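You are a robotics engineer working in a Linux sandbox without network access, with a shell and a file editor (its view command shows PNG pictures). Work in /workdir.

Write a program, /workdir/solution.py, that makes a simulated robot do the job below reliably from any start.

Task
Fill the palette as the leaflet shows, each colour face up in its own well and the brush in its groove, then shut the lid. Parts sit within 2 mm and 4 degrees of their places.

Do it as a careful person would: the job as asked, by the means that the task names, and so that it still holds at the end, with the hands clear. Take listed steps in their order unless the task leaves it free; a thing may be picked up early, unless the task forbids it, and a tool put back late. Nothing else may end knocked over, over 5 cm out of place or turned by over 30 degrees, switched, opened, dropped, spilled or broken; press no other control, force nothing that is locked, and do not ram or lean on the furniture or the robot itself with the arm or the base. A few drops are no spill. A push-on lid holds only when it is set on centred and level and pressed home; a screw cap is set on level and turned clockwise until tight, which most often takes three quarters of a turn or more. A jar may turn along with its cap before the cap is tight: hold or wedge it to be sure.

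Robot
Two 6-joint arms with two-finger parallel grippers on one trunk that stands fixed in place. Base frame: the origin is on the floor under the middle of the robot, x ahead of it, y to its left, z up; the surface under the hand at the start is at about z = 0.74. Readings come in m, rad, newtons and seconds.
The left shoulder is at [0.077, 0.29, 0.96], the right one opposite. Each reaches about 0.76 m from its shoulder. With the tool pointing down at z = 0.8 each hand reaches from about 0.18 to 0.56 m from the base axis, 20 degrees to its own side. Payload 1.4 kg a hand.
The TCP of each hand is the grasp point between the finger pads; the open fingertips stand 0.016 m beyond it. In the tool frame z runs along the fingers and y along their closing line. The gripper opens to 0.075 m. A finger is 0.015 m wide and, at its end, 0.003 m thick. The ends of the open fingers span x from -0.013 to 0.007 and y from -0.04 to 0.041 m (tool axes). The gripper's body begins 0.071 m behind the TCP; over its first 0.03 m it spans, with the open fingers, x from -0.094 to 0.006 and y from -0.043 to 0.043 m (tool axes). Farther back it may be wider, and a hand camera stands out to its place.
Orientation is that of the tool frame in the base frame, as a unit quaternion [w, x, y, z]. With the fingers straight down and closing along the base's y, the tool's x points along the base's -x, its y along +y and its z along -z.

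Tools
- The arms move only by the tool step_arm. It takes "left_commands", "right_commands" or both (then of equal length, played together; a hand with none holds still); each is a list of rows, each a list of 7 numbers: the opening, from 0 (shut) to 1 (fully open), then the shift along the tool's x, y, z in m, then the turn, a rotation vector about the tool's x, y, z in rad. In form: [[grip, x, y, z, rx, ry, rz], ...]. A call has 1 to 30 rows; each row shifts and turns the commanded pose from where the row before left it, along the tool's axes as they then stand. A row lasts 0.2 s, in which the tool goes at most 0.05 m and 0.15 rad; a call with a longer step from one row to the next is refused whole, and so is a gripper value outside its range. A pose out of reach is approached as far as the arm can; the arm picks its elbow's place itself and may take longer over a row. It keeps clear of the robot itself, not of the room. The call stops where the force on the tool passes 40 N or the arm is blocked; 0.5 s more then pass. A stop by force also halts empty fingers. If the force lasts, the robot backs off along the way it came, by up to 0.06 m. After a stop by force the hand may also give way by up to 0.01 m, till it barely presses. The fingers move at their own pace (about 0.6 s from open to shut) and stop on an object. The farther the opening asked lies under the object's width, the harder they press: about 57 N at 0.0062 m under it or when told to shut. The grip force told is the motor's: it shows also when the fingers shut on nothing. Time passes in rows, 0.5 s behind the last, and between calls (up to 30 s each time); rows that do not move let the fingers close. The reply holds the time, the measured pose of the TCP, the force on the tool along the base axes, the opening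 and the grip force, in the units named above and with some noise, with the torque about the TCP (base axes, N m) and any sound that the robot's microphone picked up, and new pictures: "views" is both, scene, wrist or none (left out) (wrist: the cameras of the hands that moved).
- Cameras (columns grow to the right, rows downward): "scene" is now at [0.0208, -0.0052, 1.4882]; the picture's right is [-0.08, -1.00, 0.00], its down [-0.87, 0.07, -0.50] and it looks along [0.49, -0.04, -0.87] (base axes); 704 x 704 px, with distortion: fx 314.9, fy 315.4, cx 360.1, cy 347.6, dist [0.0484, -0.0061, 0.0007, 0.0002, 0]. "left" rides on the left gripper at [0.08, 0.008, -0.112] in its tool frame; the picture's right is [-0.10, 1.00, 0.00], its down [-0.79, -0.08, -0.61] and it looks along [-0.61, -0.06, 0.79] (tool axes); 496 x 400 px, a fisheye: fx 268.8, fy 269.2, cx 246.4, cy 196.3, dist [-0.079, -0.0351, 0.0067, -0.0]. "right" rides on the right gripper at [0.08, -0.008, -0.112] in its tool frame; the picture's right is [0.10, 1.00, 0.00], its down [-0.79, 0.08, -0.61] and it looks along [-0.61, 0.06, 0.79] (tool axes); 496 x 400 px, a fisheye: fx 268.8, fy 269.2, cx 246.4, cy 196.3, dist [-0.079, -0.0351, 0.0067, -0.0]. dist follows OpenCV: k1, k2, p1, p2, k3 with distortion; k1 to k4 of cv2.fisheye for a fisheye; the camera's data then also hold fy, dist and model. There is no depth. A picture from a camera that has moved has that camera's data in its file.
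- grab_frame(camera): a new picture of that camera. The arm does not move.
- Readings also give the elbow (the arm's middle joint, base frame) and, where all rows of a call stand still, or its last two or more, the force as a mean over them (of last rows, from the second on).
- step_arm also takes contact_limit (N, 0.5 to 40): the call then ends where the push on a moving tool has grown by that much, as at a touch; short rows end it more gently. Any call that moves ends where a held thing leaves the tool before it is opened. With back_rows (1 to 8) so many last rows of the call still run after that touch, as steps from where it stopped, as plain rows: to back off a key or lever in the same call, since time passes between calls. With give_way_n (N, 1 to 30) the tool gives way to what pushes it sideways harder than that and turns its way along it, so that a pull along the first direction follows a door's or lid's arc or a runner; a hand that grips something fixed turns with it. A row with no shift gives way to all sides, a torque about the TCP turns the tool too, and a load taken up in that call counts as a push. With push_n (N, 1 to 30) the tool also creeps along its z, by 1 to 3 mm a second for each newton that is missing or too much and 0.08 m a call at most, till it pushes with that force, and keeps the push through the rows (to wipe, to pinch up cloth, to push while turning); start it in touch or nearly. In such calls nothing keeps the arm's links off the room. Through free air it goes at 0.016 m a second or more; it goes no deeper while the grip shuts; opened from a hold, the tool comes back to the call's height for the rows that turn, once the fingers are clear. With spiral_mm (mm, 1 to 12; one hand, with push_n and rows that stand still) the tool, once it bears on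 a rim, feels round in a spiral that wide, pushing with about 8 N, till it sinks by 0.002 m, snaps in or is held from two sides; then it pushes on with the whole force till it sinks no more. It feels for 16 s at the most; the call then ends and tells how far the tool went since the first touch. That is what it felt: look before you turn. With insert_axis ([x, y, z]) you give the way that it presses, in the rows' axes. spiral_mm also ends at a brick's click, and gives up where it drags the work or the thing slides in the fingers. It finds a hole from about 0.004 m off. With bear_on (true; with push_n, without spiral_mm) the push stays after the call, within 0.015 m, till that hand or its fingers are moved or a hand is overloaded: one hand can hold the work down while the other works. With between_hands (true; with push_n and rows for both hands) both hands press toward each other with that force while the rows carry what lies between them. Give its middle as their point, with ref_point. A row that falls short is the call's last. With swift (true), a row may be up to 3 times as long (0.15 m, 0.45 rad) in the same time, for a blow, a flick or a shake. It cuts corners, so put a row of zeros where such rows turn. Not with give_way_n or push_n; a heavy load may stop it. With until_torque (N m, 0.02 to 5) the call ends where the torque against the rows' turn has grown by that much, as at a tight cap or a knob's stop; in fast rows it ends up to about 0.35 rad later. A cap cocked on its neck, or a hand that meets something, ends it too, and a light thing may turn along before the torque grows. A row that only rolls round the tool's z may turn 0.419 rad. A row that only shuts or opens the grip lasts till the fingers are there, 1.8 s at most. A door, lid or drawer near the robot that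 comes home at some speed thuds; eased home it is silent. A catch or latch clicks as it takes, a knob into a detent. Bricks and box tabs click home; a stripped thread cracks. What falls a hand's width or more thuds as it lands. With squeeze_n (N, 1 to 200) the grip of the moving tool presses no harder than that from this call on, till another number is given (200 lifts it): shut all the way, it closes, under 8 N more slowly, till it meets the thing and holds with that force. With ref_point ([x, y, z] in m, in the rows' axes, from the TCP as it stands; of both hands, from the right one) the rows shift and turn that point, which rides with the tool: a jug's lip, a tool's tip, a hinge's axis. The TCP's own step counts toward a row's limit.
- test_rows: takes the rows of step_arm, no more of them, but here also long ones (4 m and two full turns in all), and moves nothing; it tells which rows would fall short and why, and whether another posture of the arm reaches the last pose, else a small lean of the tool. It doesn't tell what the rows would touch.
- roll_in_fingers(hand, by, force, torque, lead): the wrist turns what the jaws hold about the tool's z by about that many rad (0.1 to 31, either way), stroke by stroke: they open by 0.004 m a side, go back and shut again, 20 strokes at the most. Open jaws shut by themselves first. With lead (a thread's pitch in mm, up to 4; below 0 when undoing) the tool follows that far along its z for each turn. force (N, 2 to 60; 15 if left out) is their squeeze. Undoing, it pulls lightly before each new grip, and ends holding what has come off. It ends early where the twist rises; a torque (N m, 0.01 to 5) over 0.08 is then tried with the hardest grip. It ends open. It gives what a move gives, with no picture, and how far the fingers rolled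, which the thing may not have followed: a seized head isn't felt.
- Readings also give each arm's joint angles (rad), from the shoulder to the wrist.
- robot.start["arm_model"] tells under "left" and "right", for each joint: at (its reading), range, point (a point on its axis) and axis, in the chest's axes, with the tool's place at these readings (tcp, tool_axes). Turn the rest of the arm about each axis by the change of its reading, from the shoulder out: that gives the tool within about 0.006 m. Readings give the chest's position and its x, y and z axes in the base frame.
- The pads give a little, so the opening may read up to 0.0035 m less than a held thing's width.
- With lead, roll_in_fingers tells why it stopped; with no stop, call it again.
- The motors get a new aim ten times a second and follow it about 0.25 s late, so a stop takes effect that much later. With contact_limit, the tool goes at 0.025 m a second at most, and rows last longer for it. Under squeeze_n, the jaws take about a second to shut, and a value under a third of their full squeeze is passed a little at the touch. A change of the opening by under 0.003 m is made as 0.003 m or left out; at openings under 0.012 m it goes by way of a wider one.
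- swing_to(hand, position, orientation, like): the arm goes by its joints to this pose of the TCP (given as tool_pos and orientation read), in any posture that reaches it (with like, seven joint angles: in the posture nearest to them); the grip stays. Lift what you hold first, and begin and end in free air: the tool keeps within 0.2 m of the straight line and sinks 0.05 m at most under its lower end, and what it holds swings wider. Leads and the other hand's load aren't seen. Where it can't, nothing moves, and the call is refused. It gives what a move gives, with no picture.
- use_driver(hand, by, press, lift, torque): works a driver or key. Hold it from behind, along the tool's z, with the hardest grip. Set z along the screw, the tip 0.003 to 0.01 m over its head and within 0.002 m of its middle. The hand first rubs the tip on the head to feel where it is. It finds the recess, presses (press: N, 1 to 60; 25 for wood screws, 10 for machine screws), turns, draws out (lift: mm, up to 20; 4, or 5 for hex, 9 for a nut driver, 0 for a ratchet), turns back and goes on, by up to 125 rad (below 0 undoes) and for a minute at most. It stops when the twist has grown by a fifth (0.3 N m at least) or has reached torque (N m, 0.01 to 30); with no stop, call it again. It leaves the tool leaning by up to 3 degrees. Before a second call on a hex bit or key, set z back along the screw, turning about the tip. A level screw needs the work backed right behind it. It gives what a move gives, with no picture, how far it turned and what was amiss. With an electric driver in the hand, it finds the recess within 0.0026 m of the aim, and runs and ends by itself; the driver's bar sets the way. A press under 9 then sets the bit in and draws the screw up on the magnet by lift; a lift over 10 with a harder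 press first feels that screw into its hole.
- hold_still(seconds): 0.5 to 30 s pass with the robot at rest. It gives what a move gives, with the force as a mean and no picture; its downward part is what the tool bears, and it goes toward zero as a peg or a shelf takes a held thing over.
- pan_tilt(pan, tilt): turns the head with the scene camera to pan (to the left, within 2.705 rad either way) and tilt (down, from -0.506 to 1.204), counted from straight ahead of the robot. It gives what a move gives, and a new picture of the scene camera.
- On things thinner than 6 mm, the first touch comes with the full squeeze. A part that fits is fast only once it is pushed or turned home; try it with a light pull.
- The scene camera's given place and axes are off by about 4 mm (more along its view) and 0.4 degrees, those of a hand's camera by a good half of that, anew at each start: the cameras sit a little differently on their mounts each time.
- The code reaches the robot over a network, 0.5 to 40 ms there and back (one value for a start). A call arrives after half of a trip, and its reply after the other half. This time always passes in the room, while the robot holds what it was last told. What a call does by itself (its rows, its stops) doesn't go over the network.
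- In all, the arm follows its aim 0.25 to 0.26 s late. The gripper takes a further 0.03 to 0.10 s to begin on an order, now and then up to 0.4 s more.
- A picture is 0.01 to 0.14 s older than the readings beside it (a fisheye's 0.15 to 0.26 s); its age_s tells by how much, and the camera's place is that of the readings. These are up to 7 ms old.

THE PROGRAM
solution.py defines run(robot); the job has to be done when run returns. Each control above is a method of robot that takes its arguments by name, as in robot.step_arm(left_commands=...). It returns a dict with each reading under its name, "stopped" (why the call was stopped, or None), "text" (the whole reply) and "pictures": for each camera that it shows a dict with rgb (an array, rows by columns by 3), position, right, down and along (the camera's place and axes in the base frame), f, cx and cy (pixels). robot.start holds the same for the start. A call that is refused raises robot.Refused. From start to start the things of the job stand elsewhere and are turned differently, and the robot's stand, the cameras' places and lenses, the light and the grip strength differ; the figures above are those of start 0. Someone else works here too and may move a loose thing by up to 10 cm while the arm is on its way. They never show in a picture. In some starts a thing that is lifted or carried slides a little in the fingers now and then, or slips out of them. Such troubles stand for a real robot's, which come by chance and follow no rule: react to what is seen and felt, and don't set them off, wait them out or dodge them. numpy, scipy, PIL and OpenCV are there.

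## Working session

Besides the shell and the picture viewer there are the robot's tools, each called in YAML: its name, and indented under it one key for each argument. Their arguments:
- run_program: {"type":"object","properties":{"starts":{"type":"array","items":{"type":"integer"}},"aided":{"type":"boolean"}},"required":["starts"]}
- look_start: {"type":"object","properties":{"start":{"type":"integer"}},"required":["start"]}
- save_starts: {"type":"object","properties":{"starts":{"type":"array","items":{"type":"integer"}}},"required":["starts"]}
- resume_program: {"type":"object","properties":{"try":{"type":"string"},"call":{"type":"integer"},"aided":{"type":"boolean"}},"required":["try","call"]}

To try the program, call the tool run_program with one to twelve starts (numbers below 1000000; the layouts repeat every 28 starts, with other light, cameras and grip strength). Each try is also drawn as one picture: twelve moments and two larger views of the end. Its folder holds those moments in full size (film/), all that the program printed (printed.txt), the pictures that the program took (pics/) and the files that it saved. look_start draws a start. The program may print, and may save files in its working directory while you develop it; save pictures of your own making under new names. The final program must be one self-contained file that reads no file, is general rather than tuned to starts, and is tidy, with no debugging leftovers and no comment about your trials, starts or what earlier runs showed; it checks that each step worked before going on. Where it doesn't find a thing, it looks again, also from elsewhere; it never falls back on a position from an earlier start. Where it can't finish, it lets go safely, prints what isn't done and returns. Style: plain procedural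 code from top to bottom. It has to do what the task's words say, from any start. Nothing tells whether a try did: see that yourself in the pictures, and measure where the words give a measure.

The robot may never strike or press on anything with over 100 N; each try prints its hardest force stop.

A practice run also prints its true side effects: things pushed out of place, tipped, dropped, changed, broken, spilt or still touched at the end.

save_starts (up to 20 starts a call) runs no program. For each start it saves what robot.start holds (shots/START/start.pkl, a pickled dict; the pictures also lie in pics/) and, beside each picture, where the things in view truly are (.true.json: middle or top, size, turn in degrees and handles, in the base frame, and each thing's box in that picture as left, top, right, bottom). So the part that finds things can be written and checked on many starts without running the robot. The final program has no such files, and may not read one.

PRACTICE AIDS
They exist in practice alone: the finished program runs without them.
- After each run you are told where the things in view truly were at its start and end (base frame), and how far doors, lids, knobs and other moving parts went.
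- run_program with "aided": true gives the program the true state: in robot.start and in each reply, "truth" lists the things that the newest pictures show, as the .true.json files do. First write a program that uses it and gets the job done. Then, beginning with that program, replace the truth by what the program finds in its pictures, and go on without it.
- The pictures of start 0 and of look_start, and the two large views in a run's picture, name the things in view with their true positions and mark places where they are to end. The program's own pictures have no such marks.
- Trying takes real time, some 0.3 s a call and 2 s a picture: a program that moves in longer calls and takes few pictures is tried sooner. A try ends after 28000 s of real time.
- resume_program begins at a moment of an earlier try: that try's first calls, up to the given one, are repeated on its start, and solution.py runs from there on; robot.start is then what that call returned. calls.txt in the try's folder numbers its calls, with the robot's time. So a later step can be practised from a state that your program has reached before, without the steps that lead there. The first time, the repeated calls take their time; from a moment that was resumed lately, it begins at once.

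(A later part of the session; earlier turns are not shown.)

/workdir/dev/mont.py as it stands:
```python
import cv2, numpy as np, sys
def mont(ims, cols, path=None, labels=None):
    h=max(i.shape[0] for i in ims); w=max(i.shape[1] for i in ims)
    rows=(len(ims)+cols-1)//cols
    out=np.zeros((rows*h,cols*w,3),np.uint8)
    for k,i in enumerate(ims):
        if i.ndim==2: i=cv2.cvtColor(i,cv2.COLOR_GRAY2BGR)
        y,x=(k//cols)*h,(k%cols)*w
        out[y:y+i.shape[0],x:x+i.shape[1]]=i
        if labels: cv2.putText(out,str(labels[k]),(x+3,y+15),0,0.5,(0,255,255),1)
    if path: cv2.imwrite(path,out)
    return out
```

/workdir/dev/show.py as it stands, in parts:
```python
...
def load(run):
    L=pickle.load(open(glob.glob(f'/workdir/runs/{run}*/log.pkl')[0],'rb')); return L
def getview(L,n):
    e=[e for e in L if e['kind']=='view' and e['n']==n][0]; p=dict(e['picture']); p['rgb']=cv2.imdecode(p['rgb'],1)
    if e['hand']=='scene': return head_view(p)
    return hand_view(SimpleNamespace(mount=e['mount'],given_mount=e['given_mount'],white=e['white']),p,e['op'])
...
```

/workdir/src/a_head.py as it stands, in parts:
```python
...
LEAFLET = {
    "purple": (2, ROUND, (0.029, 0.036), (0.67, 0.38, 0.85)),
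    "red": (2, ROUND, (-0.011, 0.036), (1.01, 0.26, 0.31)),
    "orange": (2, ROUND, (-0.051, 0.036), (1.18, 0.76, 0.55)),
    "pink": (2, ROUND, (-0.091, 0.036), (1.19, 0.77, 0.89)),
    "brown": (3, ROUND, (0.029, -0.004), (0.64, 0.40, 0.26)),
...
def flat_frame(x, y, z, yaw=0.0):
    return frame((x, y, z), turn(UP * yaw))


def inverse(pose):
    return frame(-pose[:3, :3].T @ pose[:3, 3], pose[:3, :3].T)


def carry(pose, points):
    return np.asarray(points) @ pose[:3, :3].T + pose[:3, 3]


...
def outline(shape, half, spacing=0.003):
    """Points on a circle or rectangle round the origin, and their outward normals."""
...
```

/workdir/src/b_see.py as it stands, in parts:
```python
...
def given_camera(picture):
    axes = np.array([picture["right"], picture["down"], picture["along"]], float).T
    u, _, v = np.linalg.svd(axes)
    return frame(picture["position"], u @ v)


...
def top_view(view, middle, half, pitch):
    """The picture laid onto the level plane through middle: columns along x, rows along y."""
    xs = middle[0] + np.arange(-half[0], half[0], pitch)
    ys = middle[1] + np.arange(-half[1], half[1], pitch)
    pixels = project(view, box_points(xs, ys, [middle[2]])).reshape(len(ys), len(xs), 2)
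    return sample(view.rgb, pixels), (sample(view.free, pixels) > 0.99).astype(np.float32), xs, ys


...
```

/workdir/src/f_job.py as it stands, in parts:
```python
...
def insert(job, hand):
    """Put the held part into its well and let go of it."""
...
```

```bash
cd /workdir && cat src/e_look.py src/z_dev.py build.py
```

```text
# ---------------------------------------------------------------- looking

def find_case_from_head(job):
    """The case's pose in the head camera's newest picture, or None."""
    searches = [((0.45, 0, TABLE_Z + CASE_HEIGHT), (0.25, 0.4), np.radians(np.arange(0, 360, 5)))]
    if job.case:
        searches.insert(0, (job.case.pose[:3, 3], (0.012, 0.012), [yaw_of(job.case.pose)]))
    for search in searches:
        score, pose = spot_case(job.scene, job.parts, *search)
        say("head case %.2f" % score) if score < 0.75 else None  #DEV
        if score > (0.6 if search is searches[-1] else job.case_score - 0.1):
            job.case_score = score
            pose = fit_case(job.scene, job.parts, pose, (3, 2, 1.5))[0]
            return flat_frame(*pose[:2, 3], TABLE_Z + CASE_HEIGHT, yaw_of(pose))
    return None


def on_placed_parts(job, case):
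    """A test for the places at which parts already sit, so that they are not taken for another."""
    def test(x, y):
        x, y, _ = carry(inverse(case.pose), np.stack([x, y, 0 * x + case.pose[2, 3]], -1)).T
        return sum((np.hypot(x - part.well[0], y - part.well[1]) < 0.014
                    for part in job.parts if part.placed), 0 * x).T > 0
    return test


def find_part_from_head(job, part):
    """The part's pose in the head camera's newest picture, or None."""
    level = TABLE_Z + part.shape.lying
    yaws, skip = np.radians(np.arange(0, 180, 7.5)), on_placed_parts(job, job.case)
    score, pose = spot_part(job.scene, part, (0.43, 0, level), (0.25, 0.6), yaws, skip)
    if part.pose is not None:
        near_score, near_pose = spot_part(job.scene, part, (*part.pose[:2, 3], level), (0.03, 0.03), yaws, skip)
        if near_score + 0.25 > score:
            score, pose = near_score + 0.1, near_pose
    say("head", part.name, "%.2f" % score, None if pose is None else pose[:2, 3].round(3))  #DEV
    return pose if score > 0.35 else None


def survey(job, part=None):
    """Park the hands and find the case, and the part if one is named, with the head camera."""
    for hand in job.hands:
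        park(job, hand)
    for pan, tilt in ((0.0, 1.0), (0.35, 0.9), (-0.35, 0.9), (0.0, 1.2)):
        job.scene = head_view(job.robot.pan_tilt(pan=pan, tilt=tilt)["pictures"]["scene"])
        dev_scene(job.scene)  #DEV
        pose = find_case_from_head(job)
        if pose is None:
            continue
        if not job.case or not close_to(pose, job.case.pose, 0.008, 0.06):
            say("case at", pose[:2, 3].round(3), np.degrees(yaw_of(pose)).round())  #DEV
            job.case = SimpleNamespace(pose=pose, lid=LID_OPEN)
            for hand in job.hands:
                hand.case = job.case
        if part is None:
            return True
        pose = find_part_from_head(job, part)
        if pose is not None:
            part.pose = pose
            return True
    return False


def close_to(pose, other, distance, angle, period=2 * np.pi):
    return (np.linalg.norm(pose[:2, 3] - other[:2, 3]) < distance
            and abs(wrap(yaw_of(pose) - yaw_of(other), period)) < angle)


def calibrate(job, hand):
    """Measure the hand camera's white and its true place on the gripper.

    The brightest of several pictures shows the dark fingers against a light ground.
    """
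    brightest = 0
    for index, (y, yaw) in enumerate(((0.05, -0.6), (0.25, -0.9), (0.12, 0.1), (0.36, 0.6), (-0.03, -1.1))):
        pose = aim_poses([0.29, y * hand.side, 0.9, yaw * hand.side, 0.05, 0])[0]
        if not travel(job, hand, job.case, pose, grip=FULL_OPENING, look=True):
            continue
        if np.isscalar(brightest):
            hand.white = table_white(hand.view).astype(np.float32)
        view = hand_view(hand, hand.view.picture, hand.opening)
        view.rgb = brightest = np.maximum(brightest, view.rgb)
        mount, share = fit_mount(hand, view)
        say("mount", hand.name, six(inverse(hand.given_mount) @ mount), "%.2f" % share)  #DEV
        if share > 0.6:
            hand.mount = mount
        if share > 0.8 and index >= 2:
            break
    park(job, hand)


def on_ray(view, seen, point, normal=None):
    """The pose slid along the camera's ray into a plane through point.

    A pan's bearing is seen much better than its distance. Without a normal the distance is kept.
    """
    eye = view.camera[:3, 3]
    ray = seen[:3, 3] - eye
    normal = ray if normal is None else normal
    return frame(eye + ray * ((point - eye) @ normal) / (ray @ normal), seen[:3, :3])


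def track_part(hand, part, guess):
    """The part's pose in the hand's newest picture, where it is near guess; else None."""
    for reaches in ((5, 3, 1.5, 1.5), (12, 8, 5, 3, 1.5, 1.5)):
        pose, share = fit_part(hand.view, part, guess, reaches)
        dev_note("part", pose=pose, name=part.name, share=share)  #DEV
        if share > 0.7:
            return pose
    say("LOST TRACK", part.name, "%.2f" % share)  #DEV
    return None


def see_part(job, hand, part, guess):
    """Search the hand's newest picture for the part; gives its pose, turned like guess, or None."""
    yaws = yaw_of(guess) + np.radians(np.arange(-20, 21, 5))
    score, pose = spot_part(hand.view, part, guess[:3, 3], (0.045, 0.045), yaws, on_placed_parts(job, hand.case))
    say("spot", part.name, "%.2f" % score)  #DEV
    if score < 0.35:
        return None
    if part.shape is ROUND:
        pose = flat_frame(*pose[:3, 3], yaw_of(guess))
    return track_part(hand, part, pose)


def see_held(hand):
    """Check in the newest picture that the part is still in the jaws, and how it sits there."""
    part, view = hand.held, hand.view
    before = view.tool @ inverse(hand.grasp.tool)
    seen = track_part(hand, part, before) if hand.opening > hand.grasp.width - 0.004 else None
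    if seen is None:
        return False
    hand.dev_range = (np.linalg.norm(seen[:3, 3] - view.camera[:3, 3]) - np.linalg.norm(before[:3, 3] - view.camera[:3, 3])) * 1000  #DEV
    if part.shape is not BRUSH:
        seen = on_ray(view, seen, before[:3, 3])
    hand.grasp.tool = inverse(seen) @ view.tool
    return True


def see_case(job, hand, search=False):
    """Bring the hand's idea of the case's pose up to date from its newest picture."""
    view, pose = hand.view, hand.case.pose
    free = view.free.copy()
    if hand.held:
        blank_out(free, view, carry(view.tool @ inverse(hand.grasp.tool), body_points(hand.held.shape)), 2)
    if search:
        yaws = yaw_of(pose) + np.radians(np.arange(-8, 9, 4))
        score, pose = spot_case(view, job.parts, pose[:3, 3], (0.04, 0.04), yaws, free)
        say("spot case %.2f" % score) if score < 0.7 else None  #DEV
        if score < 0.45:
            return False
    pose, share = fit_case(view, job.parts, pose, (10, 6, 3, 2, 1.5, 1.5) if search else (5, 3, 1.5, 1.5), free)
    dev_note("case", pose=pose, share=share, placed=[p.name for p in job.parts if p.placed])  #DEV
    hand.dev_share = share  #DEV
    if share < 0.6:
        say("case share %.2f" % share)  #DEV
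        return not search and see_case(job, hand, search=True)
    hand.case = SimpleNamespace(pose=pose, lid=hand.case.lid)
    return True


def is_seated(hand, part):
    """Whether the hand's newest picture shows the part level and centred in its well."""
    seat = hand.case.pose @ seat_of(part)
    seen, share = fit_part(hand.view, part, seat, (6, 4, 2, 1.5, 1.5), (0.02, 0.02, 0.02, 0.2, 0.2, 0.2))
    dev_note("part", pose=seen, name=part.name, share=share)  #DEV
    free = inverse(seat) @ seen
    pinned = inverse(seat) @ on_ray(hand.view, seen, seat[:3, 3], seat[:3, 2])
    say("seated?", part.name, "%.2f" % share, six(free), "pinned", (pinned[:2, 3] * 1000).round(2), dev_truth(part))  #DEV
    if part.shape is BRUSH:
        return share > 0.6 and abs(free[0, 3]) < 0.003 and abs(free[1, 3]) < 0.003 and abs(free[2, 0]) < 0.03
    return share > 0.7 and tilt_of(free) < 0.075 and np.hypot(*pinned[:2, 3]) < 0.0018 and free[2, 3] < 0.004


def free_spot(job, part):
    """A bare place in front of the work that both hands reach and on which the part stands out."""
    top, _, xs, ys = top_view(job.scene, (0.32, 0, TABLE_Z), (0.13, 0.34), 0.004)
    top = cv2.medianBlur(top, 5)
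    size = int(2 * (part.shape.half[0] + 0.025) / 0.004)
    window = cv2.getStructuringElement(cv2.MORPH_ELLIPSE, (size, size))
    busy = (cv2.dilate(top, window) - cv2.erode(top, window)).max(-1)
    x, y = np.meshgrid(xs, ys)
    from_case = abs(carry(inverse(job.case.pose), np.stack([x, y, 0 * x], -1))[..., :2]) - CASE_HALF
    costs = 4 * busy + 2 * likeness(SimpleNamespace(near=True), top, part) + 0.3 * hue_and_saturation(top)[1]
    costs += 30 * (np.maximum(0.08 + part.shape.half[0] - from_case.max(-1), 0) + np.maximum(0.29 - x, 0))
    costs += (y / 0.16) ** 2 + ((x - 0.31) / 0.06) ** 2
    row, column = np.unravel_index(costs.argmin(), costs.shape)
    return flat_frame(xs[column], ys[row], TABLE_Z + part.shape.height)
import pickle, time, os  #DEV
DEVLOG = []  #DEV
def dev_call(hand, reply, options):  #DEV
    DEVLOG.append(dict(kind="call", hand=hand.name, t=reply["time_s"], cmd=hand.command, read=hand.reading, F=hand.force, op=hand.opening, stopped=reply["stopped"], options=options, text=reply["text"], truth=reply.get("truth")))  #DEV
    if reply["stopped"] or "heard" in reply["text"] or "sound" in reply["text"]: print("   !", reply["time_s"], hand.name, reply["stopped"], [l for l in reply["text"].split("\n") if "sound" in l or "heard" in l])  #DEV
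DEVN = [0]  #DEV
def dev_view(hand):  #DEV
    DEVN[0] += 1  #DEV
    p = dict(hand.view.picture); p["rgb"] = cv2.imencode(".png", p["rgb"])[1]  #DEV
    DEVLOG.append(dict(kind="view", n=DEVN[0], hand=hand.name, picture=p, op=hand.opening, mount=hand.mount, given_mount=hand.given_mount, white=hand.white))  #DEV
def dev_note(kind, **k):  #DEV
    DEVLOG.append(dict(kind=kind, n=DEVN[0], **k))  #DEV
def dev_save():  #DEV
    pickle.dump(DEVLOG, open("log.pkl", "wb"))  #DEV
def six(pose):  #DEV
    return "[%.2f %.2f %.2f | %.1f %.1f %.1f]" % (*pose[:3, 3] * 1000, *np.degrees(Rotation.from_matrix(pose[:3, :3]).as_rotvec()))  #DEV
def say(*a):  #DEV
    print("#%d" % DEVN[0], *a)  #DEV
SETTLE = []  #DEV
def dev_scene(view):  #DEV
    DEVN[0] += 1  #DEV
    p = dict(view.picture); p["rgb"] = cv2.imencode(".png", p["rgb"])[1]  #DEV
    DEVLOG.append(dict(kind="view", n=DEVN[0], hand="scene", picture=p))  #DEV
def dev_truth(part):  #DEV
    t = [e["truth"] for e in DEVLOG if e["kind"] == "call"][-1]  #DEV
    if not t: return ""  #DEV
    t = t["things"] if isinstance(t, dict) else t  #DEV
    c = [x for x in t if x["name"] == "palette case"]  #DEV
    if not c: return "?"  #DEV
    C = flat_frame(*c[0]["centre"][:2], 0.751, np.radians(c[0]["yaw"]))  #DEV
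    o = [(carry(inverse(C @ flat_frame(*part.well, 0)), x["centre"]) * 1000, x.get("tilt")) for x in t if x["name"].endswith((" pan", "d brush"))]  #DEV
    d, tilt = min(o, key=lambda x: np.linalg.norm(x[0]))  #DEV
    return "TRUTH %s tilt %s" % (d.round(0), tilt)  #DEV
_run = run  #DEV
def run(robot):  #DEV
    try: _run(robot)  #DEV
    finally: dev_save()  #DEV
import glob,sys,re
extra=[a for a in sys.argv[1:] if a.endswith('.py')]
final='final' in sys.argv
s='\n\n'.join(open(f).read() for f in sorted(glob.glob('/workdir/src/*.py'))+extra)
if final:
    s='\n'.join(l for l in s.split('\n') if not l.rstrip().endswith('#DEV')).rstrip()+'\n'
    s=re.sub(r'\n{4,}','\n\n\n',s)
open('/workdir/solution.py','w').write(s); compile(s,'solution.py','exec'); print(len(s.split('\n')),'lines')
```

```bash
cd /workdir && cat src/f_job.py; cat dev/x_ins.py; cat dev/t6.py; cat dev/show.py; cat dev/t4.py
```

```text
# ---------------------------------------------------------------- taking and placing

def lowest_tip(hand, normal):
    """The point of the fingertips that lies farthest against normal."""
    tips = carry(hand.reading, box_points([0.0, TIP_FRONT], [-hand.opening / 2, hand.opening / 2], [TIP[2]]))
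    return tips[np.argmin(tips @ normal)]


def lies_on_case(case, pose):
    return (abs(carry(inverse(case.pose), pose[:3, 3])[:2]) < CASE_HALF).all()


def pose_on_case(job, hand, part, seen):
    """The pose of a pan that lies on the case: on its face, tipped into a well or sunk in one."""
    case = hand.case.pose

    def at_height(height):
        return on_ray(hand.view, seen, carry(case, height * UP), case[:3, 2])

    sunk = inverse(case) @ at_height(part.shape.seated)
    in_a_well = min(np.linalg.norm(sunk[:2, 3] - other.well) for other in job.parts) < 0.002
    if tilt_of(sunk) < 0.08:
        return at_height(part.shape.seated if in_a_well else part.shape.height)
    low_edge = -(outline(part.shape, part.shape.half)[0] @ sunk[2, :3]).min()
    return at_height(min(part.shape.seated + low_edge, part.shape.height))


def grasp_pose(hand, part, grasp, seen, on_case):
    """The tool's pose for taking the part, square to what it lies on."""
    normal = hand.case.pose[:3, 2] if on_case else seen[:3, 2] if tilt_of(seen) < 0.13 else UP
    if part.shape is BRUSH:
        normal = unit(UP - seen[:3, 0] * seen[2, 0])
    sideways = unit(np.cross(normal, seen[:3, 0]))
    position = seen[:3, 3]
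    if on_case:
        height = carry(inverse(hand.case.pose), position)[2]
        position = position + normal * max(part.shape.bite + 0.0005 - height, 0)
    return frame(position, np.c_[np.cross(sideways, normal), sideways, normal]) @ grasp.tool


def take(job, hand, part, grasp):
    """Pick the part up; tells whether the hand now holds it."""
    shape = part.shape
    on_case = lies_on_case(job.case, part.pose)
    opening = grasp.width + (0.008 if on_case else 0.014)
    pose = best_lying(hand, job.case, shape, grasp, part.pose)[1]
    above = stand_off(hand, job.case, pose @ grasp.tool, opening, 0.045)
    if not travel(job, hand, job.case, above, grip=opening, look=True):
        return False
    if on_case and not see_case(job, hand, search=True):
        return False
    if on_case and is_seated(hand, part):
        part.placed = True
        return False
    seen = see_part(job, hand, part, pose)
    if seen is None:
        return False
    say("skew", six(inverse(pose) @ seen), "aim", aim_of(hand, above).round(2))  #DEV
    case = hand.case if on_case else SimpleNamespace(
        pose=shifted(job.case.pose, seen[:3, 3] - pose[:3, 3]), lid=job.case.lid)
    if not np.isfinite(awkwardness(hand, case, grasp_pose(hand, part, grasp, seen, on_case)[None], opening)[0]):
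        say("pick infeasible")  #DEV
        return False
    seen = come_round(job, hand, part, grasp, seen, on_case)
    if seen is not None:
        relax(job, hand)
        move(job, hand, grip=0, rest=7, squeeze_n=SQUEEZE, look=True)
        hand.held, hand.grasp = part, SimpleNamespace(**{**vars(grasp), "tool": inverse(seen) @ hand.reading})
        if abs(hand.opening - grasp.width) > 0.004 or not see_held(hand):
            say("BAD GRIP", hand.opening)  #DEV
            hand.held = None
            move(job, hand, grip=opening, rest=3)
        else:  #DEV
            say("shut", hand.opening, six(grasp.tool @ inverse(hand.grasp.tool)), "range %.1f" % hand.dev_range)  #DEV
    back_off(job, hand, case)
    return still_held(hand)


def come_round(job, hand, part, grasp, seen, on_case):
    """Bring the open fingers round the part; gives its pose, or None if that fails."""
    def look_again(point=None, normal=None):
        move(job, hand, look=True)
        now = track_part(hand, part, seen)
        if now is None or part.shape is BRUSH:
            return now
        if on_case:
            return pose_on_case(job, hand, part, now) if see_case(job, hand) else None
        return now if point is None else on_ray(hand.view, now, point, normal)

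    if settle(job, hand, shifted(grasp_pose(hand, part, grasp, seen, on_case), 0.011 * UP), (0.002, 0.002)):
        return None
    seen = look_again()
    if seen is not None and part.shape is not BRUSH and not on_case:
        # A light touch on the ground beside the pan tells its height better than the camera does.
        beside = grasp_pose(hand, part, grasp, seen, on_case)[:3, 3] - hand.reading[:3, 3]
        if not touch_down(job, hand, beside * [0.7, 0.7, 1] - 0.005 * UP, 0.02):
            say("NO TOUCH")  #DEV
            return None
        normal = seen[:3, 2] if tilt_of(seen) < 0.13 else UP
        dev_before = seen  #DEV
        seen = look_again(lowest_tip(hand, normal) + normal * (part.shape.height + 0.0004), normal)
        say("touch", None if seen is None else six(inverse(dev_before) @ seen), "F", hand.force[2], "cmd", ((hand.command - hand.reading)[:3, 3] * 1000).round(1))  #DEV
        relax(job, hand, 1.0)
    for _ in range(3):
        if seen is None or settle(job, hand, grasp_pose(hand, part, grasp, seen, on_case), (0.0012, 0.0006)):
            return None
        seen = look_again(seen[:3, 3])
        if seen is not None:
            miss = carry(inverse(seen), carry(hand.reading, TIP) - carry(grasp_pose(hand, part, grasp, seen, on_case), TIP) + seen[:3, 3])
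            say("round", (miss * 1000).round(1), SETTLE[-2:])  #DEV
            if np.hypot(*miss[:2]) < 0.002 and abs(miss[2]) < 0.001:
                return seen
    return None


def still_held(hand):
    if hand.held and hand.opening < hand.grasp.width - 0.004:
        say("SLIPPED OUT", hand.held.name, hand.reading[:3, 3].round(3))  #DEV
        hand.held = None
    return hand.held is not None


def let_go(job, hand, case):
    relax(job, hand)
    move(job, hand, grip=hand.grasp.width + 0.005, rest=3)
    hand.held = None
    back_off(job, hand, case, look=True)


def set_down(job, hand):
    """Leave the held part on bare table, to be taken afresh."""
    part = hand.held
    spot = free_spot(job, part)
    turned = np.array([spot @ flat_frame(0, 0, 0, angle) for angle in ROUND.turns])
    poses = turned @ hand.grasp.tool
    costs = awkwardness(hand, job.case, poses, hand.grasp.width) + 0.5 * poses[:, 0, 0]
    pose = poses[costs.argmin()]
    say("set down at", spot[:2, 3].round(3), aim_of(hand, pose).round(2))  #DEV
    travel(job, hand, job.case, shifted(pose, CARRY_HEIGHT * UP))
    if still_held(hand):
        touch_down(job, hand, (0.012 - CARRY_HEIGHT) * UP, 0.06)
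        part.pose = hand.reading @ inverse(hand.grasp.tool)
        let_go(job, hand, job.case)


def approach_well(job, hand):
    """Carry the part to a look at the case from near its well; gives the way in, or None."""
    part, entry = hand.held, None
    for _ in range(4):
        cost, best = best_entry(hand, part, hand.grasp, entry)
        if not np.isfinite(cost):
            say("entry infeasible")  #DEV
            return None
        if entry and abs(wrap(best[0] - entry[0])) < 0.2:
            return best
        entry = best
        pose = hand.case.pose @ dipped(part, hand.grasp, entry, part.shape.height * UP) @ hand.grasp.tool
        above = stand_off(hand, hand.case, pose, hand.opening, CARRY_HEIGHT - 0.004)
        arrived = travel(job, hand, hand.case, above, look=True)
        if not still_held(hand):
            return None
        if not (arrived and see_held(hand) and see_case(job, hand, search=True)):
            entry = None
            if not survey(job):
                return None
        else:  #DEV
            say("case skew", six(inverse(job.case.pose) @ hand.case.pose), "%.2f" % hand.dev_share, "aim", aim_of(hand, above).round(2), "cost %.1f" % cost)  #DEV
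    return None


def look_at_work(job, hand):
    move(job, hand, look=True)
    return see_held(hand) and see_case(job, hand)


def rock_in(job, hand, entry):
    """Bring the held part into its well; tells whether the camera then shows it in there.

    It comes down tilted and a little off centre, so that its low edge dips into the well.
    It is drawn against the well's wall, which centres it, and there it is levelled.
    """
    part, (angle, dip) = hand.held, entry
    aside = 0.003 * unit(np.sign(dip)) * (1.2 if part.shape is OBLONG else 1)

    def facing():
        return hand.case.pose @ flat_frame(*part.well, part.shape.height, angle + hand.grasp.turn)

    def goal(gap):
        return hand.case.pose @ dipped(part, hand.grasp, entry, (*aside, part.shape.height + gap)) @ hand.grasp.tool

    def off_seat():
        return inverse(facing()) @ hand.reading @ inverse(hand.grasp.tool) @ flat_frame(0, 0, 0, hand.grasp.turn)

    def dev_line():  #DEV
        return "(%.1f %.1f %.1f|%.0f %.0f %.0f)" % (*off_seat()[:3, 3] * 1000, *facing()[:3, :3].T @ (hand.command - hand.reading)[:3, 3] * 1000)  #DEV

    def dev_off():  #DEV
        tip = carry(inverse(hand.case.pose), lowest_tip(hand, hand.case.pose[:3, 2]))[2]  #DEV
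        return six(off_seat()) + " tip %.1f range %.1f share %.2f room %.0f F %.1f" % (tip * 1000, hand.dev_range, hand.dev_share, 1000 * lid_room(hand.case, hand.reading[None], hull_points(hand.opening))[0], hand.force[2])  #DEV

    for gap, slack in [(0.012, (0.002, 0.002))] + [(0.0055, (0.0009, 0.0015))] * 3:
        if settle(job, hand, goal(gap), slack) or not look_at_work(job, hand):
            return False
        miss = carry(goal(gap), TIP) - carry(hand.reading, TIP)
        if gap < 0.01 and np.hypot(*miss[:2]) < 0.0013:
            break
    say("hover", dip, dev_off(), SETTLE[-3:])  #DEV
    if settle(job, hand, goal(0.001), (0.0011, 0.0007), tries=6):
        return False
    axes = facing()[:3, :3]
    lag = hand.command[2, 3] - hand.reading[2, 3]
    wiggle = np.cross(UP, np.r_[0.4 * aside, 0])
    dev_seq = [dev_line()]  #DEV
    for height, side in ((0.001, 1), (0.0005, -1), (0.0, 1), (-0.0005, -1)):
        rise = 0.6 * (height - off_seat()[2, 3])
        rise = max(rise, hand.reading[2, 3] + min(lag, -0.001) - 0.0015 - hand.command[2, 3])
        step = np.r_[-aside, rise]
        if move(job, hand, [shifted(hand.command, axes @ (step / 2 + side * wiggle)),
                            shifted(hand.command, axes @ step)]):
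            return False
        dev_seq.append(dev_line())  #DEV
    pivot = frame((hand.command @ inverse(hand.grasp.tool))[:3, 3], axes)
    levelling = -1.1 * Rotation.from_matrix(off_seat()[:3, :3]).as_rotvec() * [1, 1, 0]
    if move(job, hand, [pivot @ frame(-0.003 * share * UP, turn(share * levelling)) @ inverse(pivot) @ hand.command
                        for share in np.linspace(0.2, 1, 5)]):
        return False
    dev_seq.append(dev_line())  #DEV
    for _ in range(3):
        sink = hand.command[2, 3] - hand.reading[2, 3] - min(lag, -0.001) + 0.004
        if sink > 0.001 and move(job, hand, [shifted(hand.command, -min(sink, 0.003) * UP)]):
            return False
    print("     ", " ".join(dev_seq), dev_line())  #DEV
    if not look_at_work(job, hand):
        return False
    say("down", dev_off(), dev_truth(part))  #DEV
    off = off_seat()
    return tilt_of(off) < 0.09 and np.hypot(*off[:2, 3]) < 0.0018 and off[2, 3] < -0.0012


def insert(job, hand):
    """Put the held part into its well and let go of it."""
    part = hand.held
    for tries_left in (2, 1, 0):
        entry = approach_well(job, hand)
        if entry is None:
            return
        if rock_in(job, hand, entry):
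            break
        back_off(job, hand, hand.case)
        if not (tries_left and still_held(hand)):
            return
    let_go(job, hand, hand.case)
    part.pose = job.case.pose @ seat_of(part)
    part.placed = True
    part.placed = see_case(job, hand) and is_seated(hand, part)


def transfer(job, part):
    """One go at bringing the part into its well, or at least to a better place for that."""
    plan = plan_transfer(job, part) if survey(job, part) else None
    if plan is None:
        say("no plan")  #DEV
        return
    hand, grasp, stop_over = plan
    say("==", part.name, hand.name, "turn %.1f" % grasp.turn, "lean %.0f" % np.degrees(np.arccos(-grasp.tool[2, 2])), "stop" * int(stop_over), job.dev_costs)  #DEV
    if take(job, hand, part, grasp) and not stop_over:
        insert(job, hand)
    if still_held(hand):
        set_down(job, hand)


# ---------------------------------------------------------------- the lid

def shut_lid(job):
    """Lead the lid down from behind and press it till its catch clicks."""
    if not survey(job):
        return False
    case = job.case
    plans = [(*plan_lid_push(hand, case, along), hand, along) for hand in job.hands
             for along in (-0.085, -0.045, 0, 0.045, 0.085)]
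    _, aims, hand, along = min(plans, key=lambda plan: plan[0] + 10 * abs(plan[3]))
    behind = aims[0] + np.r_[0.025 * case.pose[:3, 1], 0, 0, 0]
    say("lid", hand.name, along, behind.round(2))  #DEV
    if not travel(job, hand, case, aim_poses(behind + [0, 0, 0.05, 0, 0, 0])[0], grip=0):
        return False
    move(job, hand, aim_poses([behind, *aims[:-2]]), pace=0.008)
    down = SimpleNamespace(pose=case.pose, lid=0.0)
    presses = np.array([[*carry(case.pose, [x, -0.042, 0.025]), aims[-1, 3], lean, 0]
                        for x in np.arange(-0.06, 0.061, 0.02) for lean in np.radians(np.arange(0, 41, 5))])
    costs = awkwardness(hand, down, aim_poses(presses), 0)
    costs += 20 * abs(carry(inverse(case.pose), presses[:, :3])[:, 0])
    move(job, hand, aim_poses(presses[costs.argmin()]), pace=0.01)
    hand.heard = ""
    for _ in range(30):
        if move(job, hand, [shifted(hand.command, -0.004 * UP)], rest=2) or "click" in hand.heard or hand.force[2] > 34:
            break
    say("pressed", hand.force, hand.heard)  #DEV
    move(job, hand, [shifted(hand.command, -0.003 * UP)], rest=2)
    job.case = down
    back_off(job, hand, down)
    return "click" in hand.heard


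# ---------------------------------------------------------------- the job

def run(robot):
    parts = [SimpleNamespace(name=name, step=step, shape=shape, well=well, colour=colour,
                             pose=None, placed=False, failed=[])
             for name, (step, shape, well, colour) in LEAFLET.items()]
    hands = [new_hand(robot.start, "left", 1), new_hand(robot.start, "right", -1)]
    job = SimpleNamespace(robot=robot, hands=hands, parts=parts, case=None, case_score=0, scene=None)
    if not survey(job):
        print("Nothing is done: the palette was not found.")
        return
    for hand in hands:
        calibrate(job, hand)
    for part in parts:
        for _ in range(6):
            if not part.placed:
                transfer(job, part)
                dev_save()  #DEV
    shut = all(part.placed for part in parts) and shut_lid(job)
    for hand in hands:
        park(job, hand)
    survey(job)  #DEV
    dev_save()  #DEV
    if not shut:
        print("Not done:", ", ".join([part.name for part in parts if not part.placed] + ["shutting the lid"]))
def x_trial(job, hand, well, dip):
    part = hand.held
    part.well = well
    part.shape.dips = (dip,)
    entry = approach_well(job, hand)
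    if entry is None:
        print("no entry"); return
    ok = rock_in(job, hand, entry)
    print("RESULT", part.name, dip, ok)
    relax(job, hand)
    back_off(job, hand, hand.case)

def run(robot):
    parts = [SimpleNamespace(name=name, step=step, shape=shape, well=well, colour=colour, pose=None, placed=False, failed=[])
             for name, (step, shape, well, colour) in LEAFLET.items()]
    hands = [new_hand(robot.start, "left", 1), new_hand(robot.start, "right", -1)]
    job = SimpleNamespace(robot=robot, hands=hands, parts=parts, case=None, case_score=0, scene=None)
    try:
        survey(job)
        hand = hands[1]
        calibrate(job, hand)
        for index, lean, dips in ((8, 15, [(0.08, 0.11), (0.08, -0.11), (-0.08, 0.11), (-0.08, -0.11)] * 2),
                                  (10, 15, [(0.04, 0), (-0.04, 0)] * 2),
                                  (2, 20, [(0.19, 0), (-0.17, 0), (0, 0.17), (0, -0.17)] * 2)):
            real = parts[index]
            part = SimpleNamespace(**vars(real))
            survey(job, part)
            if not take(job, hand, part, grasp_of(part.shape, 0, np.radians(lean))): continue
            for k, dip in enumerate(dips):
                if still_held(hand): x_trial(job, hand, parts[4 + k // 3].well if index == 2 else real.well, dip)
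            if still_held(hand):
                parts[index] = part
                part.shape.dips = (dips[0],)
                insert(job, hand)
            if still_held(hand):
                set_down(job, hand)
    finally:
        dev_save()
import sys; sys.path.insert(0,'dev')
from show import *
L=load(sys.argv[1]); P=parts_()
for n in eval(sys.argv[2]):
    v=getview(L,n); i=[k for k,e in enumerate(L) if e['kind']=='view' and e['n']==n][0]; call=L[i-1]
    c=[e for e in L if e.get('n')==n and e['kind']=='case'][-1]['pose']; p=[e for e in L if e.get('n')==n and e['kind']=='part'][-1]
    part=P[p['name']]
    t=call['truth']; t=t['things'] if isinstance(t,dict) else t
    print(n,'part in seat',six(inverse(c@seat_of(part))@p['pose']),'tool vs reading',six(inverse(call['read'])@v.tool), 'eye',(carry(inverse(c@seat_of(part)),v.camera[:3,3])*1000).round(), [(x['centre'],x['yaw'],x['tilt'],x.get('foot_top_z')) for x in t if x['name']=='palette case'])
import pickle,json,time,sys,glob
sys.path.insert(0,'/workdir/dev')
from mont import mont
exec('\n'.join(open(f).read() for f in sorted(glob.glob('/workdir/src/*.py'))))
np.set_printoptions(suppress=True,linewidth=200)
def parts_(): return {n:SimpleNamespace(name=n,step=v[0],shape=v[1],well=v[2],colour=v[3],placed=False,pose=None,failed=[]) for n,v in LEAFLET.items()}
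def load(run):
    L=pickle.load(open(glob.glob(f'/workdir/runs/{run}*/log.pkl')[0],'rb')); return L
def getview(L,n):
    e=[e for e in L if e['kind']=='view' and e['n']==n][0]; p=dict(e['picture']); p['rgb']=cv2.imdecode(p['rgb'],1)
    if e['hand']=='scene': return head_view(p)
    return hand_view(SimpleNamespace(mount=e['mount'],given_mount=e['given_mount'],white=e['white']),p,e['op'])
def draw(L,n,zoom=2,crop=None,over=True):
    v=getview(L,n); im=cv2.resize(v.picture['rgb'][...,::-1],None,fx=zoom,fy=zoom,interpolation=cv2.INTER_CUBIC); P=parts_()
    def dots(pts,c):
        for u in project(v,pts):
            if np.abs(u).max()<3000: cv2.circle(im,tuple(np.round(((u+.5)*zoom-.5)*8).astype(int)),6,c,-1,shift=3)
    if over:
      for e in L:
        if e.get('n')==n and e['kind']=='case':
            for p in P.values(): dots(carry(e['pose'],outline(p.shape,p.shape.well)[0]+[*p.well,0]),(0,255,0))
            dots(carry(e['pose'],outline(OBLONG,CASE_HALF,.005)[0]),(0,255,0))
        if e.get('n')==n and e['kind']=='part':
            s=P[e['name']].shape; dots(carry(e['pose'],outline(s,s.face)[0]),(255,255,0))
    if crop:
        c=project(v,carry(v.tool,[TIP]))[0]; x,y=int((c[0]-crop[0])*zoom),int((c[1]-crop[1])*zoom); im=im[max(y,0):y+2*crop[1]*zoom,max(x,0):x+2*crop[0]*zoom]
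    return im
if __name__=='__main__':
    L=load(sys.argv[1]); ns=eval(sys.argv[2]); z=int(sys.argv[3]) if len(sys.argv)>3 else 1; crop=eval(sys.argv[4]) if len(sys.argv)>4 else None
    ims=[draw(L,n,z,crop,len(sys.argv)<6) for n in ns]
    mont(ims,min(len(ims),max(1,2000//ims[0].shape[1])),'/workdir/view/a.png',list(ns))
import sys; sys.path.insert(0,'dev')
from show import *
names=['pink','orange','red','purple','green','teal','blue','brown','cream','yellow','brush']
def world(s):
    d=pickle.load(open(f'shots/{s}/start.pkl','rb')); t=json.load(open(f'shots/{s}/pics/000_scene.true.json'))['things']
    c=[x for x in t if x['name']=='palette case'][0]; T=dict(zip(names,[x for x in t if x['name'].endswith((' pan','d brush'))]))
    job=SimpleNamespace(hands=[new_hand(d,'left',1),new_hand(d,'right',-1)],case=SimpleNamespace(pose=flat_frame(*c['centre'][:2],.751,np.radians(c['yaw'])),lid=LID_OPEN),parts=list(parts_().values()))
    for h in job.hands: h.case=job.case
    for p in job.parts: p.pose=flat_frame(*T[p.name]['centre'][:2],TABLE_Z+p.shape.lying,np.radians(T[p.name]['yaw']))
    return job
def route(h,job,a,b,pts):
    t0=time.time(); r=find_route(h,job.case,a,b,pts); TT.append(time.time()-t0)
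    return 'X' if r is None else ('^' if r[:,2].max()>max(a[2],b[2])+.03 else '-')
TT=[]
if __name__=='__main__':
  print(' '*3,' '.join('%-20s'%k for k in LEAFLET))
  for s in (eval(sys.argv[1]) if len(sys.argv)>1 else range(28)):
    job=world(s); out=[]; t0=time.time(); TT.clear()
    for p in job.parts:
        pre=''
        for k in range(2):
            r=plan_transfer(job,p)
            if r is None: break
            h,g,stop=r; pk=np.array([0.25,0.45*h.side,0.93,0.5*h.side,0,0]); op=g.width+.014
            pose=best_lying(h,job.case,p.shape,g,p.pose)[1]@g.tool
            a=aim_of(h,stand_off(h,job.case,pose,op,.045)); rs=route(h,job,pk,a,hull_points(op))
            a=aim_of(h,stand_off(h,job.case,pose,g.width,CARRY_HEIGHT))
            pts=np.vstack([hull_points(g.width),carry(inverse(g.tool),body_points(p.shape))])
            if not stop: break
            p.pose=flat_frame(.3,-0.05,.7475,0); p.failed=[]
            b=aim_of(h,shifted(best_lying(h,job.case,p.shape,g,p.pose)[1]@g.tool,CARRY_HEIGHT*UP)); rs+=route(h,job,a,b,pts)
            pre=h.name[0]+rs+'>'
        if r is None: out.append('%-20s'%(pre+'NONE')); continue
        c,e=best_entry(h,p,g); P=(job.case.pose@dipped(p,g,e,(0,0,.0075))@g.tool)[None]
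        b=aim_of(h,stand_off(h,job.case,P[0],g.width,CARRY_HEIGHT-.004)); rs+=route(h,job,a,b,pts)+route(h,job,b,pk,hull_points(op))
        out.append('%-20s'%(pre+'%s%s%2.0f r%.0f s%.0f'%(h.name[0].upper(),rs,np.degrees(np.arccos(-P[0,2,2])),1000*lid_room(job.case,P,hull_points(g.width+.004))[0],1000*spare_reach(h,P)[0])))
    print('%2d '%s,*out,'%.1f %.1f'%(time.time()-t0,max(TT)),flush=True)
```

View /workdir/start0/pics/000_scene.png

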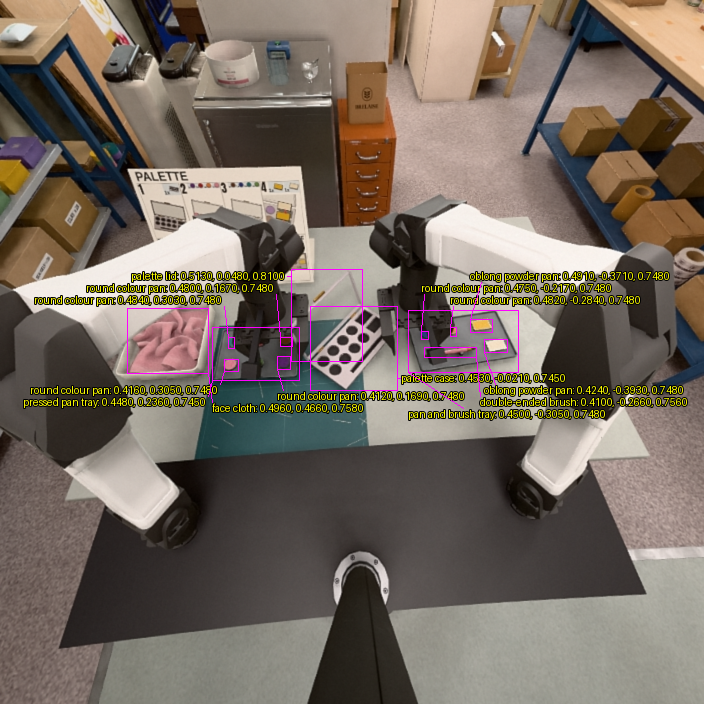

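```bash
cd /workdir && ls runs | tail -12 && cat > dev/t7.py <<'EOF'
import sys; sys.path.insert(0,'dev')
from show import *
for run in sys.argv[1:]:
  L=load(run)
  for name in ('left','right'):
    R=[];D=[];M=[];ns=[]
    for i,e in enumerate(L):
        if e['kind']=='view' and e['hand']==name:
            call=[c for c in L[:i] if c['kind']=='call' and c['hand']==name][-1]
            cam=given_camera(e['picture']); rd=call['read']
            R.append(rd[:3,:3]); D.append(cam[:3,3]-rd[:3,3]); M.append(inverse(rd)@cam); ns.append(e['n'])
    if not R: continue
    R=np.array(R);D=np.array(D);M=np.array(M)
    A=np.concatenate([R,np.tile(np.eye(3),(len(R),1,1))],2).reshape(-1,6)
    x=np.linalg.lstsq(A,D.reshape(-1),rcond=None)[0]
    print(run,name,len(R),'tool-frame',(x[:3]*1000).round(2),'base-frame',(x[3:]*1000).round(2),'rms',(np.std((A@x-D.reshape(-1)).reshape(-1,3),0)*1000).round(2),'tool only rms',(M[:,:3,3].std(0)*1000).round(2))
    rv=Rotation.from_matrix(M[:,:3,:3]@M[0,:3,:3].T).as_rotvec()
    print('   rot std deg',np.degrees(rv.std(0)).round(3))
EOF
python dev/t7.py 018_start1 015_start1 015_start16 017 016; cat start0/pics/000_left.json
```

```text
013_start7
014_start1
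014_start16
015_start1
015_start16
016_start20
016_start27
017_start20
017_start23
018_start20
018_start23
solution_015.py
{"position": [0.2308, 0.1336, 1.0702], "right": [0.0971, 0.9953, -0.0098], "down": [0.785, -0.0705, 0.6156], "along": [0.6119, -0.0675, -0.788], "f": 268.8, "cx": 246.4, "cy": 196.3, "fy": 269.2, "dist": [-0.079, -0.0351, 0.0067, -0.0], "model": "fisheye", "age_s": 0.243}Traceback (most recent call last):
  File "/workdir/dev/t7.py", line 4, in <module>
    L=load(run)
  File "/workdir/dev/show.py", line 8, in load
    L=pickle.load(open(glob.glob(f'/workdir/runs/{run}*/log.pkl')[0],'rb')); return L
                       ~~~~~~~~~~~~~~~~~~~~~~~~~~~~~~~~~~~~~~~~~~^^^
IndexError: list index out of range
```

```bash
cd /workdir && python dev/t7.py 018_start20 018_start23 015_start1 015_start16 017_start20 016_start27
```

```text
018_start20 right 138 tool-frame [  79.46   -7.82 -112.03] base-frame [ 1.35  0.3  -0.36] rms [0.18 0.18 0.17] tool only rms [0.38 0.82 0.24]
   rot std deg [0.059 0.05  0.042]
018_start23 right 138 tool-frame [  79.52   -7.76 -111.98] base-frame [ 1.02  0.2  -0.24] rms [0.18 0.18 0.18] tool only rms [0.52 0.8  0.22]
   rot std deg [0.083 0.059 0.049]
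015_start1 left 89 tool-frame [  79.5     7.74 -111.93] base-frame [1.   0.07 0.73] rms [0.19 0.2  0.16] tool only rms [0.53 0.59 0.31]
   rot std deg [0.056 0.046 0.049]
015_start1 right 102 tool-frame [  79.43   -7.79 -112.18] base-frame [-1.23 -0.   -0.5 ] rms [0.18 0.17 0.17] tool only rms [0.75 0.51 0.35]
   rot std deg [0.046 0.053 0.05 ]
015_start16 left 193 tool-frame [  79.48    7.77 -112.02] base-frame [-0.83  0.86  0.76] rms [0.18 0.18 0.17] tool only rms [0.29 0.45 0.18]
   rot std deg [0.05  0.047 0.05 ]
015_start16 right 51 tool-frame [  79.46   -7.81 -111.96] base-frame [ 0.89 -1.06 -0.25] rms [0.16 0.14 0.18] tool only rms [0.97 0.27 0.41]
   rot std deg [0.049 0.048 0.04 ]
017_start20 right 114 tool-frame [  79.5    -7.8  -111.89] base-frame [ 1.35  0.31 -0.25] rms [0.17 0.17 0.17] tool only rms [0.32 1.02 0.29]
   rot std deg [0.058 0.047 0.042]
016_start27 left 84 tool-frame [  79.49    7.85 -111.97] base-frame [ 0.49 -0.57  0.55] rms [0.18 0.18 0.18] tool only rms [0.34 0.24 0.19]
   rot std deg [0.05  0.052 0.049]
```

```bash
cd /workdir && python - <<'EOF'
import sys; sys.path.insert(0,'dev')
from t4 import *
t=json.load(open('shots/23/pics/000_scene.true.json'))['things']
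for x in t: print(x)
for s in range(28):
    t=json.load(open(f'shots/{s}/pics/000_scene.true.json'))['things']
    trays=[x for x in t if 'tray' in x['name']]
    P=[x for x in t if x['name'].endswith((' pan','d brush'))]
    out=[]
    for n,p in zip(names,P):
        tr=min(trays,key=lambda x:np.linalg.norm(np.subtract(x['centre'],p['centre'])))
        T=flat_frame(*tr['centre'],np.radians(tr['yaw']))
        sh=LEAFLET[n][1]
        pts=carry(inverse(T)@flat_frame(*p['centre'],np.radians(p['yaw'])),outline(sh,sh.half)[0])
        gap=(np.array(tr['size'][:2])/2-abs(pts[:,:2])).min(0)
        mine=carry(flat_frame(*p['centre'],np.radians(p['yaw'])),outline(sh,sh.half)[0])
        og=min(np.linalg.norm(mine[:,None,:2]-carry(flat_frame(*q['centre'],np.radians(q['yaw'])),outline(LEAFLET[m][1],LEAFLET[m][1].half)[0])[None,:,:2],axis=2).min() for m,q in zip(names,P) if q is not p)
        out.append('%2.0f,%2.0f/%2.0f'%(*gap*1000,og*1000))
    print('%2d'%s,' '.join(out))
EOF
```

```text
{'name': 'palette case', 'centre': [0.461, -0.022, 0.745], 'size': [0.232, 0.12, 0.011], 'yaw': -60.0, 'tilt': 0, 'foot_top_z': [0.74, 0.751], 'box': [317, 363, 395, 421]}
{'name': 'round colour pan', 'centre': [0.436, 0.298, 0.748], 'size': [0.032, 0.032, 0.008], 'yaw': -90.0, 'tilt': 0, 'foot_top_z': [0.744, 0.751], 'box': [253, 395, 262, 405]}
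{'name': 'round colour pan', 'centre': [0.504, -0.287, 0.748], 'size': [0.032, 0.032, 0.008], 'yaw': -90.0, 'tilt': 0, 'foot_top_z': [0.744, 0.751], 'box': [427, 369, 438, 377]}
{'name': 'round colour pan', 'centre': [0.504, 0.23, 0.748], 'size': [0.032, 0.032, 0.008], 'yaw': -90.0, 'tilt': 0, 'foot_top_z': [0.744, 0.751], 'box': [276, 376, 287, 385]}
{'name': 'round colour pan', 'centre': [0.436, 0.162, 0.748], 'size': [0.032, 0.032, 0.008], 'yaw': -90.0, 'tilt': 0, 'foot_top_z': [0.744, 0.751], 'box': [295, 393, 305, 402]}
{'name': 'round colour pan', 'centre': [0.436, 0.23, 0.748], 'size': [0.032, 0.032, 0.008], 'yaw': -90.0, 'tilt': 0, 'foot_top_z': [0.744, 0.751], 'box': [273, 393, 284, 404]}
{'name': 'round colour pan', 'centre': [0.504, 0.298, 0.748], 'size': [0.032, 0.032, 0.008], 'yaw': -90.0, 'tilt': 0, 'foot_top_z': [0.744, 0.751], 'box': [259, 379, 266, 386]}
{'name': 'round colour pan', 'centre': [0.513, -0.199, 0.748], 'size': [0.032, 0.032, 0.008], 'yaw': -45.0, 'tilt': 0, 'foot_top_z': [0.744, 0.751]}
{'name': 'round colour pan', 'centre': [0.504, 0.162, 0.748], 'size': [0.032, 0.032, 0.008], 'yaw': -90.0, 'tilt': 0, 'foot_top_z': [0.744, 0.751], 'box': [297, 375, 307, 384]}
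{'name': 'oblong powder pan', 'centre': [0.435, -0.39, 0.748], 'size': [0.048, 0.03, 0.008], 'yaw': -90.0, 'tilt': 0, 'foot_top_z': [0.744, 0.751], 'box': [460, 384, 478, 394]}
{'name': 'oblong powder pan', 'centre': [0.504, -0.375, 0.748], 'size': [0.048, 0.03, 0.008], 'yaw': -90.0, 'tilt': 0, 'foot_top_z': [0.744, 0.751], 'box': [449, 367, 466, 376]}
{'name': 'double-ended brush', 'centre': [0.434, -0.262, 0.756], 'size': [0.14, 0.01, 0.01], 'yaw': -90.0, 'tilt': 15, 'foot_top_z': [0.75, 0.762], 'box': [413, 388, 452, 393]}
{'name': 'pressed pan tray', 'centre': [0.47, 0.23, 0.745], 'size': [0.21, 0.15, 0.011], 'yaw': -90.0, 'tilt': 0, 'foot_top_z': [0.74, 0.751], 'box': [242, 368, 314, 413]}
{'name': 'palette lid', 'centre': [0.54, 0.024, 0.81], 'handles': [[0.558, 0.034, 0.868]], 'moves': 'turns', 'axis': [-0.5, 0.87, 0.0], 'pivot': [0.516, 0.01, 0.751], 'now': 108.7, 'shut_open': [0.0, 108.0], 'box': [304, 329, 371, 389]}
{'name': 'pan and brush tray', 'centre': [0.47, -0.305, 0.748], 'size': [0.26, 0.15, 0.016], 'yaw': -90.0, 'tilt': 0, 'foot_top_z': [0.74, 0.756], 'box': [409, 361, 486, 404]}
{'name': 'face cloth', 'centre': [0.496, 0.466, 0.758], 'corners': [[0.594, 0.554, 0.756], [0.405, 0.555, 0.747], [0.396, 0.403, 0.747], [0.594, 0.376, 0.751]], 'top_z': 0.788, 'own_corners': [[0.594, 0.554, 0.756], [0.405, 0.555, 0.747], [0.396, 0.403, 0.747], [0.594, 0.376, 0.751]], 'lies_open': 0.39, 'box': [168, 357, 240, 413]}
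 0 21,25/36 97,25/35 89,25/36 21,25/36 89,25/36 21,25/36 29,25/35 21,25/36 21,25/34 36,26/39 17,34/34
 1 21,25/36 96,25/35 89,25/36 21,26/36 89,25/36 21,25/36 29,25/35 21,24/36 21,25/34 36,26/39 17,34/34
 2 21,25/36 96,25/36 88,25/36 22,26/36 89,25/36 21,25/36 30,11/36 21,25/36 20,26/34 36,26/38 18,34/34
 3 21,25/36 96,25/35 89,25/36 21,26/35 89,25/36 21,25/36 29,25/35 21,25/35 21,25/33 36,26/39 17,34/33
 4 -82,15/36 96,25/48 -146,87/35 -218,24/36 -150,20/35 -78,83/36 13,21/51 -213,86/35 21,25/34 36,26/39 17,34/34
 5 22,24/36 -442,-4/35 89,25/36 20,25/36 88,25/36 21,26/36 -376,-0/35 21,25/36 -558,58/34 -539,-9/39 -475,58/34
 6 20,25/36 96,25/35 89,25/36 22,25/36 88,25/36 21,25/36 29,24/35 21,25/36 21,25/34 36,26/39 16,35/34
 7 22,25/36 96,25/47 89,25/36 20,25/36 88,25/36 21,25/36 15,58/14 20,25/36 21,25/35 37,26/39 17,34/14
 8 22,26/35 96,25/35 89,25/36 21,25/35 89,25/35 21,24/36 29,25/35 21,26/35 21,24/34 37,27/39 16,34/34
 9 -85,13/35 97,25/35 -158,74/35 -220, 0/36 -152, 7/35 -91,80/35 30,25/35 -226,68/36 21,26/34 35,25/39 17,35/34
10 21,26/35 96,24/30 89,25/36 21,25/36 89,25/36 21,25/35 37,44/29 21,25/36 21,25/34 36,26/39 17,34/29
11 21,26/35 96,25/35 89,25/36 22,25/36 88,25/35 21,24/36 29,25/35 21,25/36 21,25/34 36,26/39 17,34/34
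12 -107,25/36 96,25/21 -177,87/35 -243,22/36 -175,23/36 -109,85/36 46,41/21 -244,88/35 21,25/34 36,26/39 17,34/33
13 22,24/35 96,25/45 89,26/35 21,25/36 89,25/35 21,26/36 20,37/38 22,25/35 21,25/34 36,26/39 18,34/34
14 21,25/36 96,25/35 89,25/36 21,25/36 89,25/36 21,25/36 29,25/35 21,25/36 21,25/34 36,26/39 17,34/34
15 22,24/36 -426,-80/41 89,25/36 21,25/36 89,25/36 21,25/36 -358,-54/32 22,24/36 -546,-26/34 -522,-93/39 -464,-4/32
16 21,25/36 96,26/35 89,25/36 21,25/36 89,25/36 21,25/36 30,25/35 21,25/36 21,25/34 36,26/38 17,33/34
17 -98, 0/36 97,26/35 -160,74/36 -233,12/35 -166, 6/35 -92,68/36 30,26/35 -228,79/35 21,26/34 35,26/38 17,34/34
18 -93,15/36 96,25/36 -157,87/36 -229,23/36 -161,19/36 -89,83/36 31,46/28 -225,87/36 21,25/34 36,26/39 17,34/28
19 21,25/36 95,25/35 88,25/35 21,25/35 89,25/36 21,25/35 28,25/35 22,26/35 21,25/34 37,26/39 17,33/34
20 21,26/36 97,25/35 89,25/36 22,25/35 89,25/35 21,24/36 30,25/35 21,25/36 21,25/34 35,27/39 17,34/34
21 21,24/36 97,25/47 88,25/36 21,25/36 89,25/36 22,26/36 12, 8/54 20,25/36 21,25/34 36,26/39 16,34/34
22 -130,-3/36 96,25/27 -184,77/36 -264,22/36 -197,10/36 -117,64/36 41,44/27 -251,89/36 21,24/34 36,26/40 17,33/30
23 21,25/36 96,25/48 89,25/36 21,25/36 89,25/36 21,25/36  8,16/57 21,25/36 21,25/34 36,26/39 17,34/34
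24 21,25/36 96,25/29 89,25/36 21,24/36 89,24/36 21,25/36 36,37/29 21,26/36 22,25/34 36,27/39 16,34/34
25 21,25/36 95,25/35 89,25/36 21,25/36 89,25/36 21,25/36 28,25/35 21,25/36 21,25/34 37,25/39 17,34/34
26 -77,33/36 96,26/35 -154,86/36 -212,16/36 -145,24/36 -86,78/36 30,25/35 -221,83/36 21,25/34 36,26/38 17,33/34
27 21,26/36 97,25/41 88,25/36 21,24/36 89,25/36 22,24/36 28,52/22 20,26/36 20,26/34 36,25/39 18,34/22
```

```bash
cd /workdir && python - <<'EOF'
import sys; sys.path.insert(0,'dev')
from show import *
ims=[]
for run in ('018_start23','016_start27','015_start1','015_start16'):
    L=load(run)
    n=[e['n'] for e in L if e['kind']=='view' and e['hand']=='scene'][0]
    v=getview(L,n)
    top,seen,xs,ys=top_view(v,(0.42,0,0.7515),(0.2,0.5),0.001)
    ims.append(np.clip(top[::-1,::-1].transpose(1,0,2)[...,::-1]**0.7*200,0,255).astype(np.uint8))
mont(ims,2,'view/a.png',[23,27,1,16])
EOF
```

```text
(no output)
```

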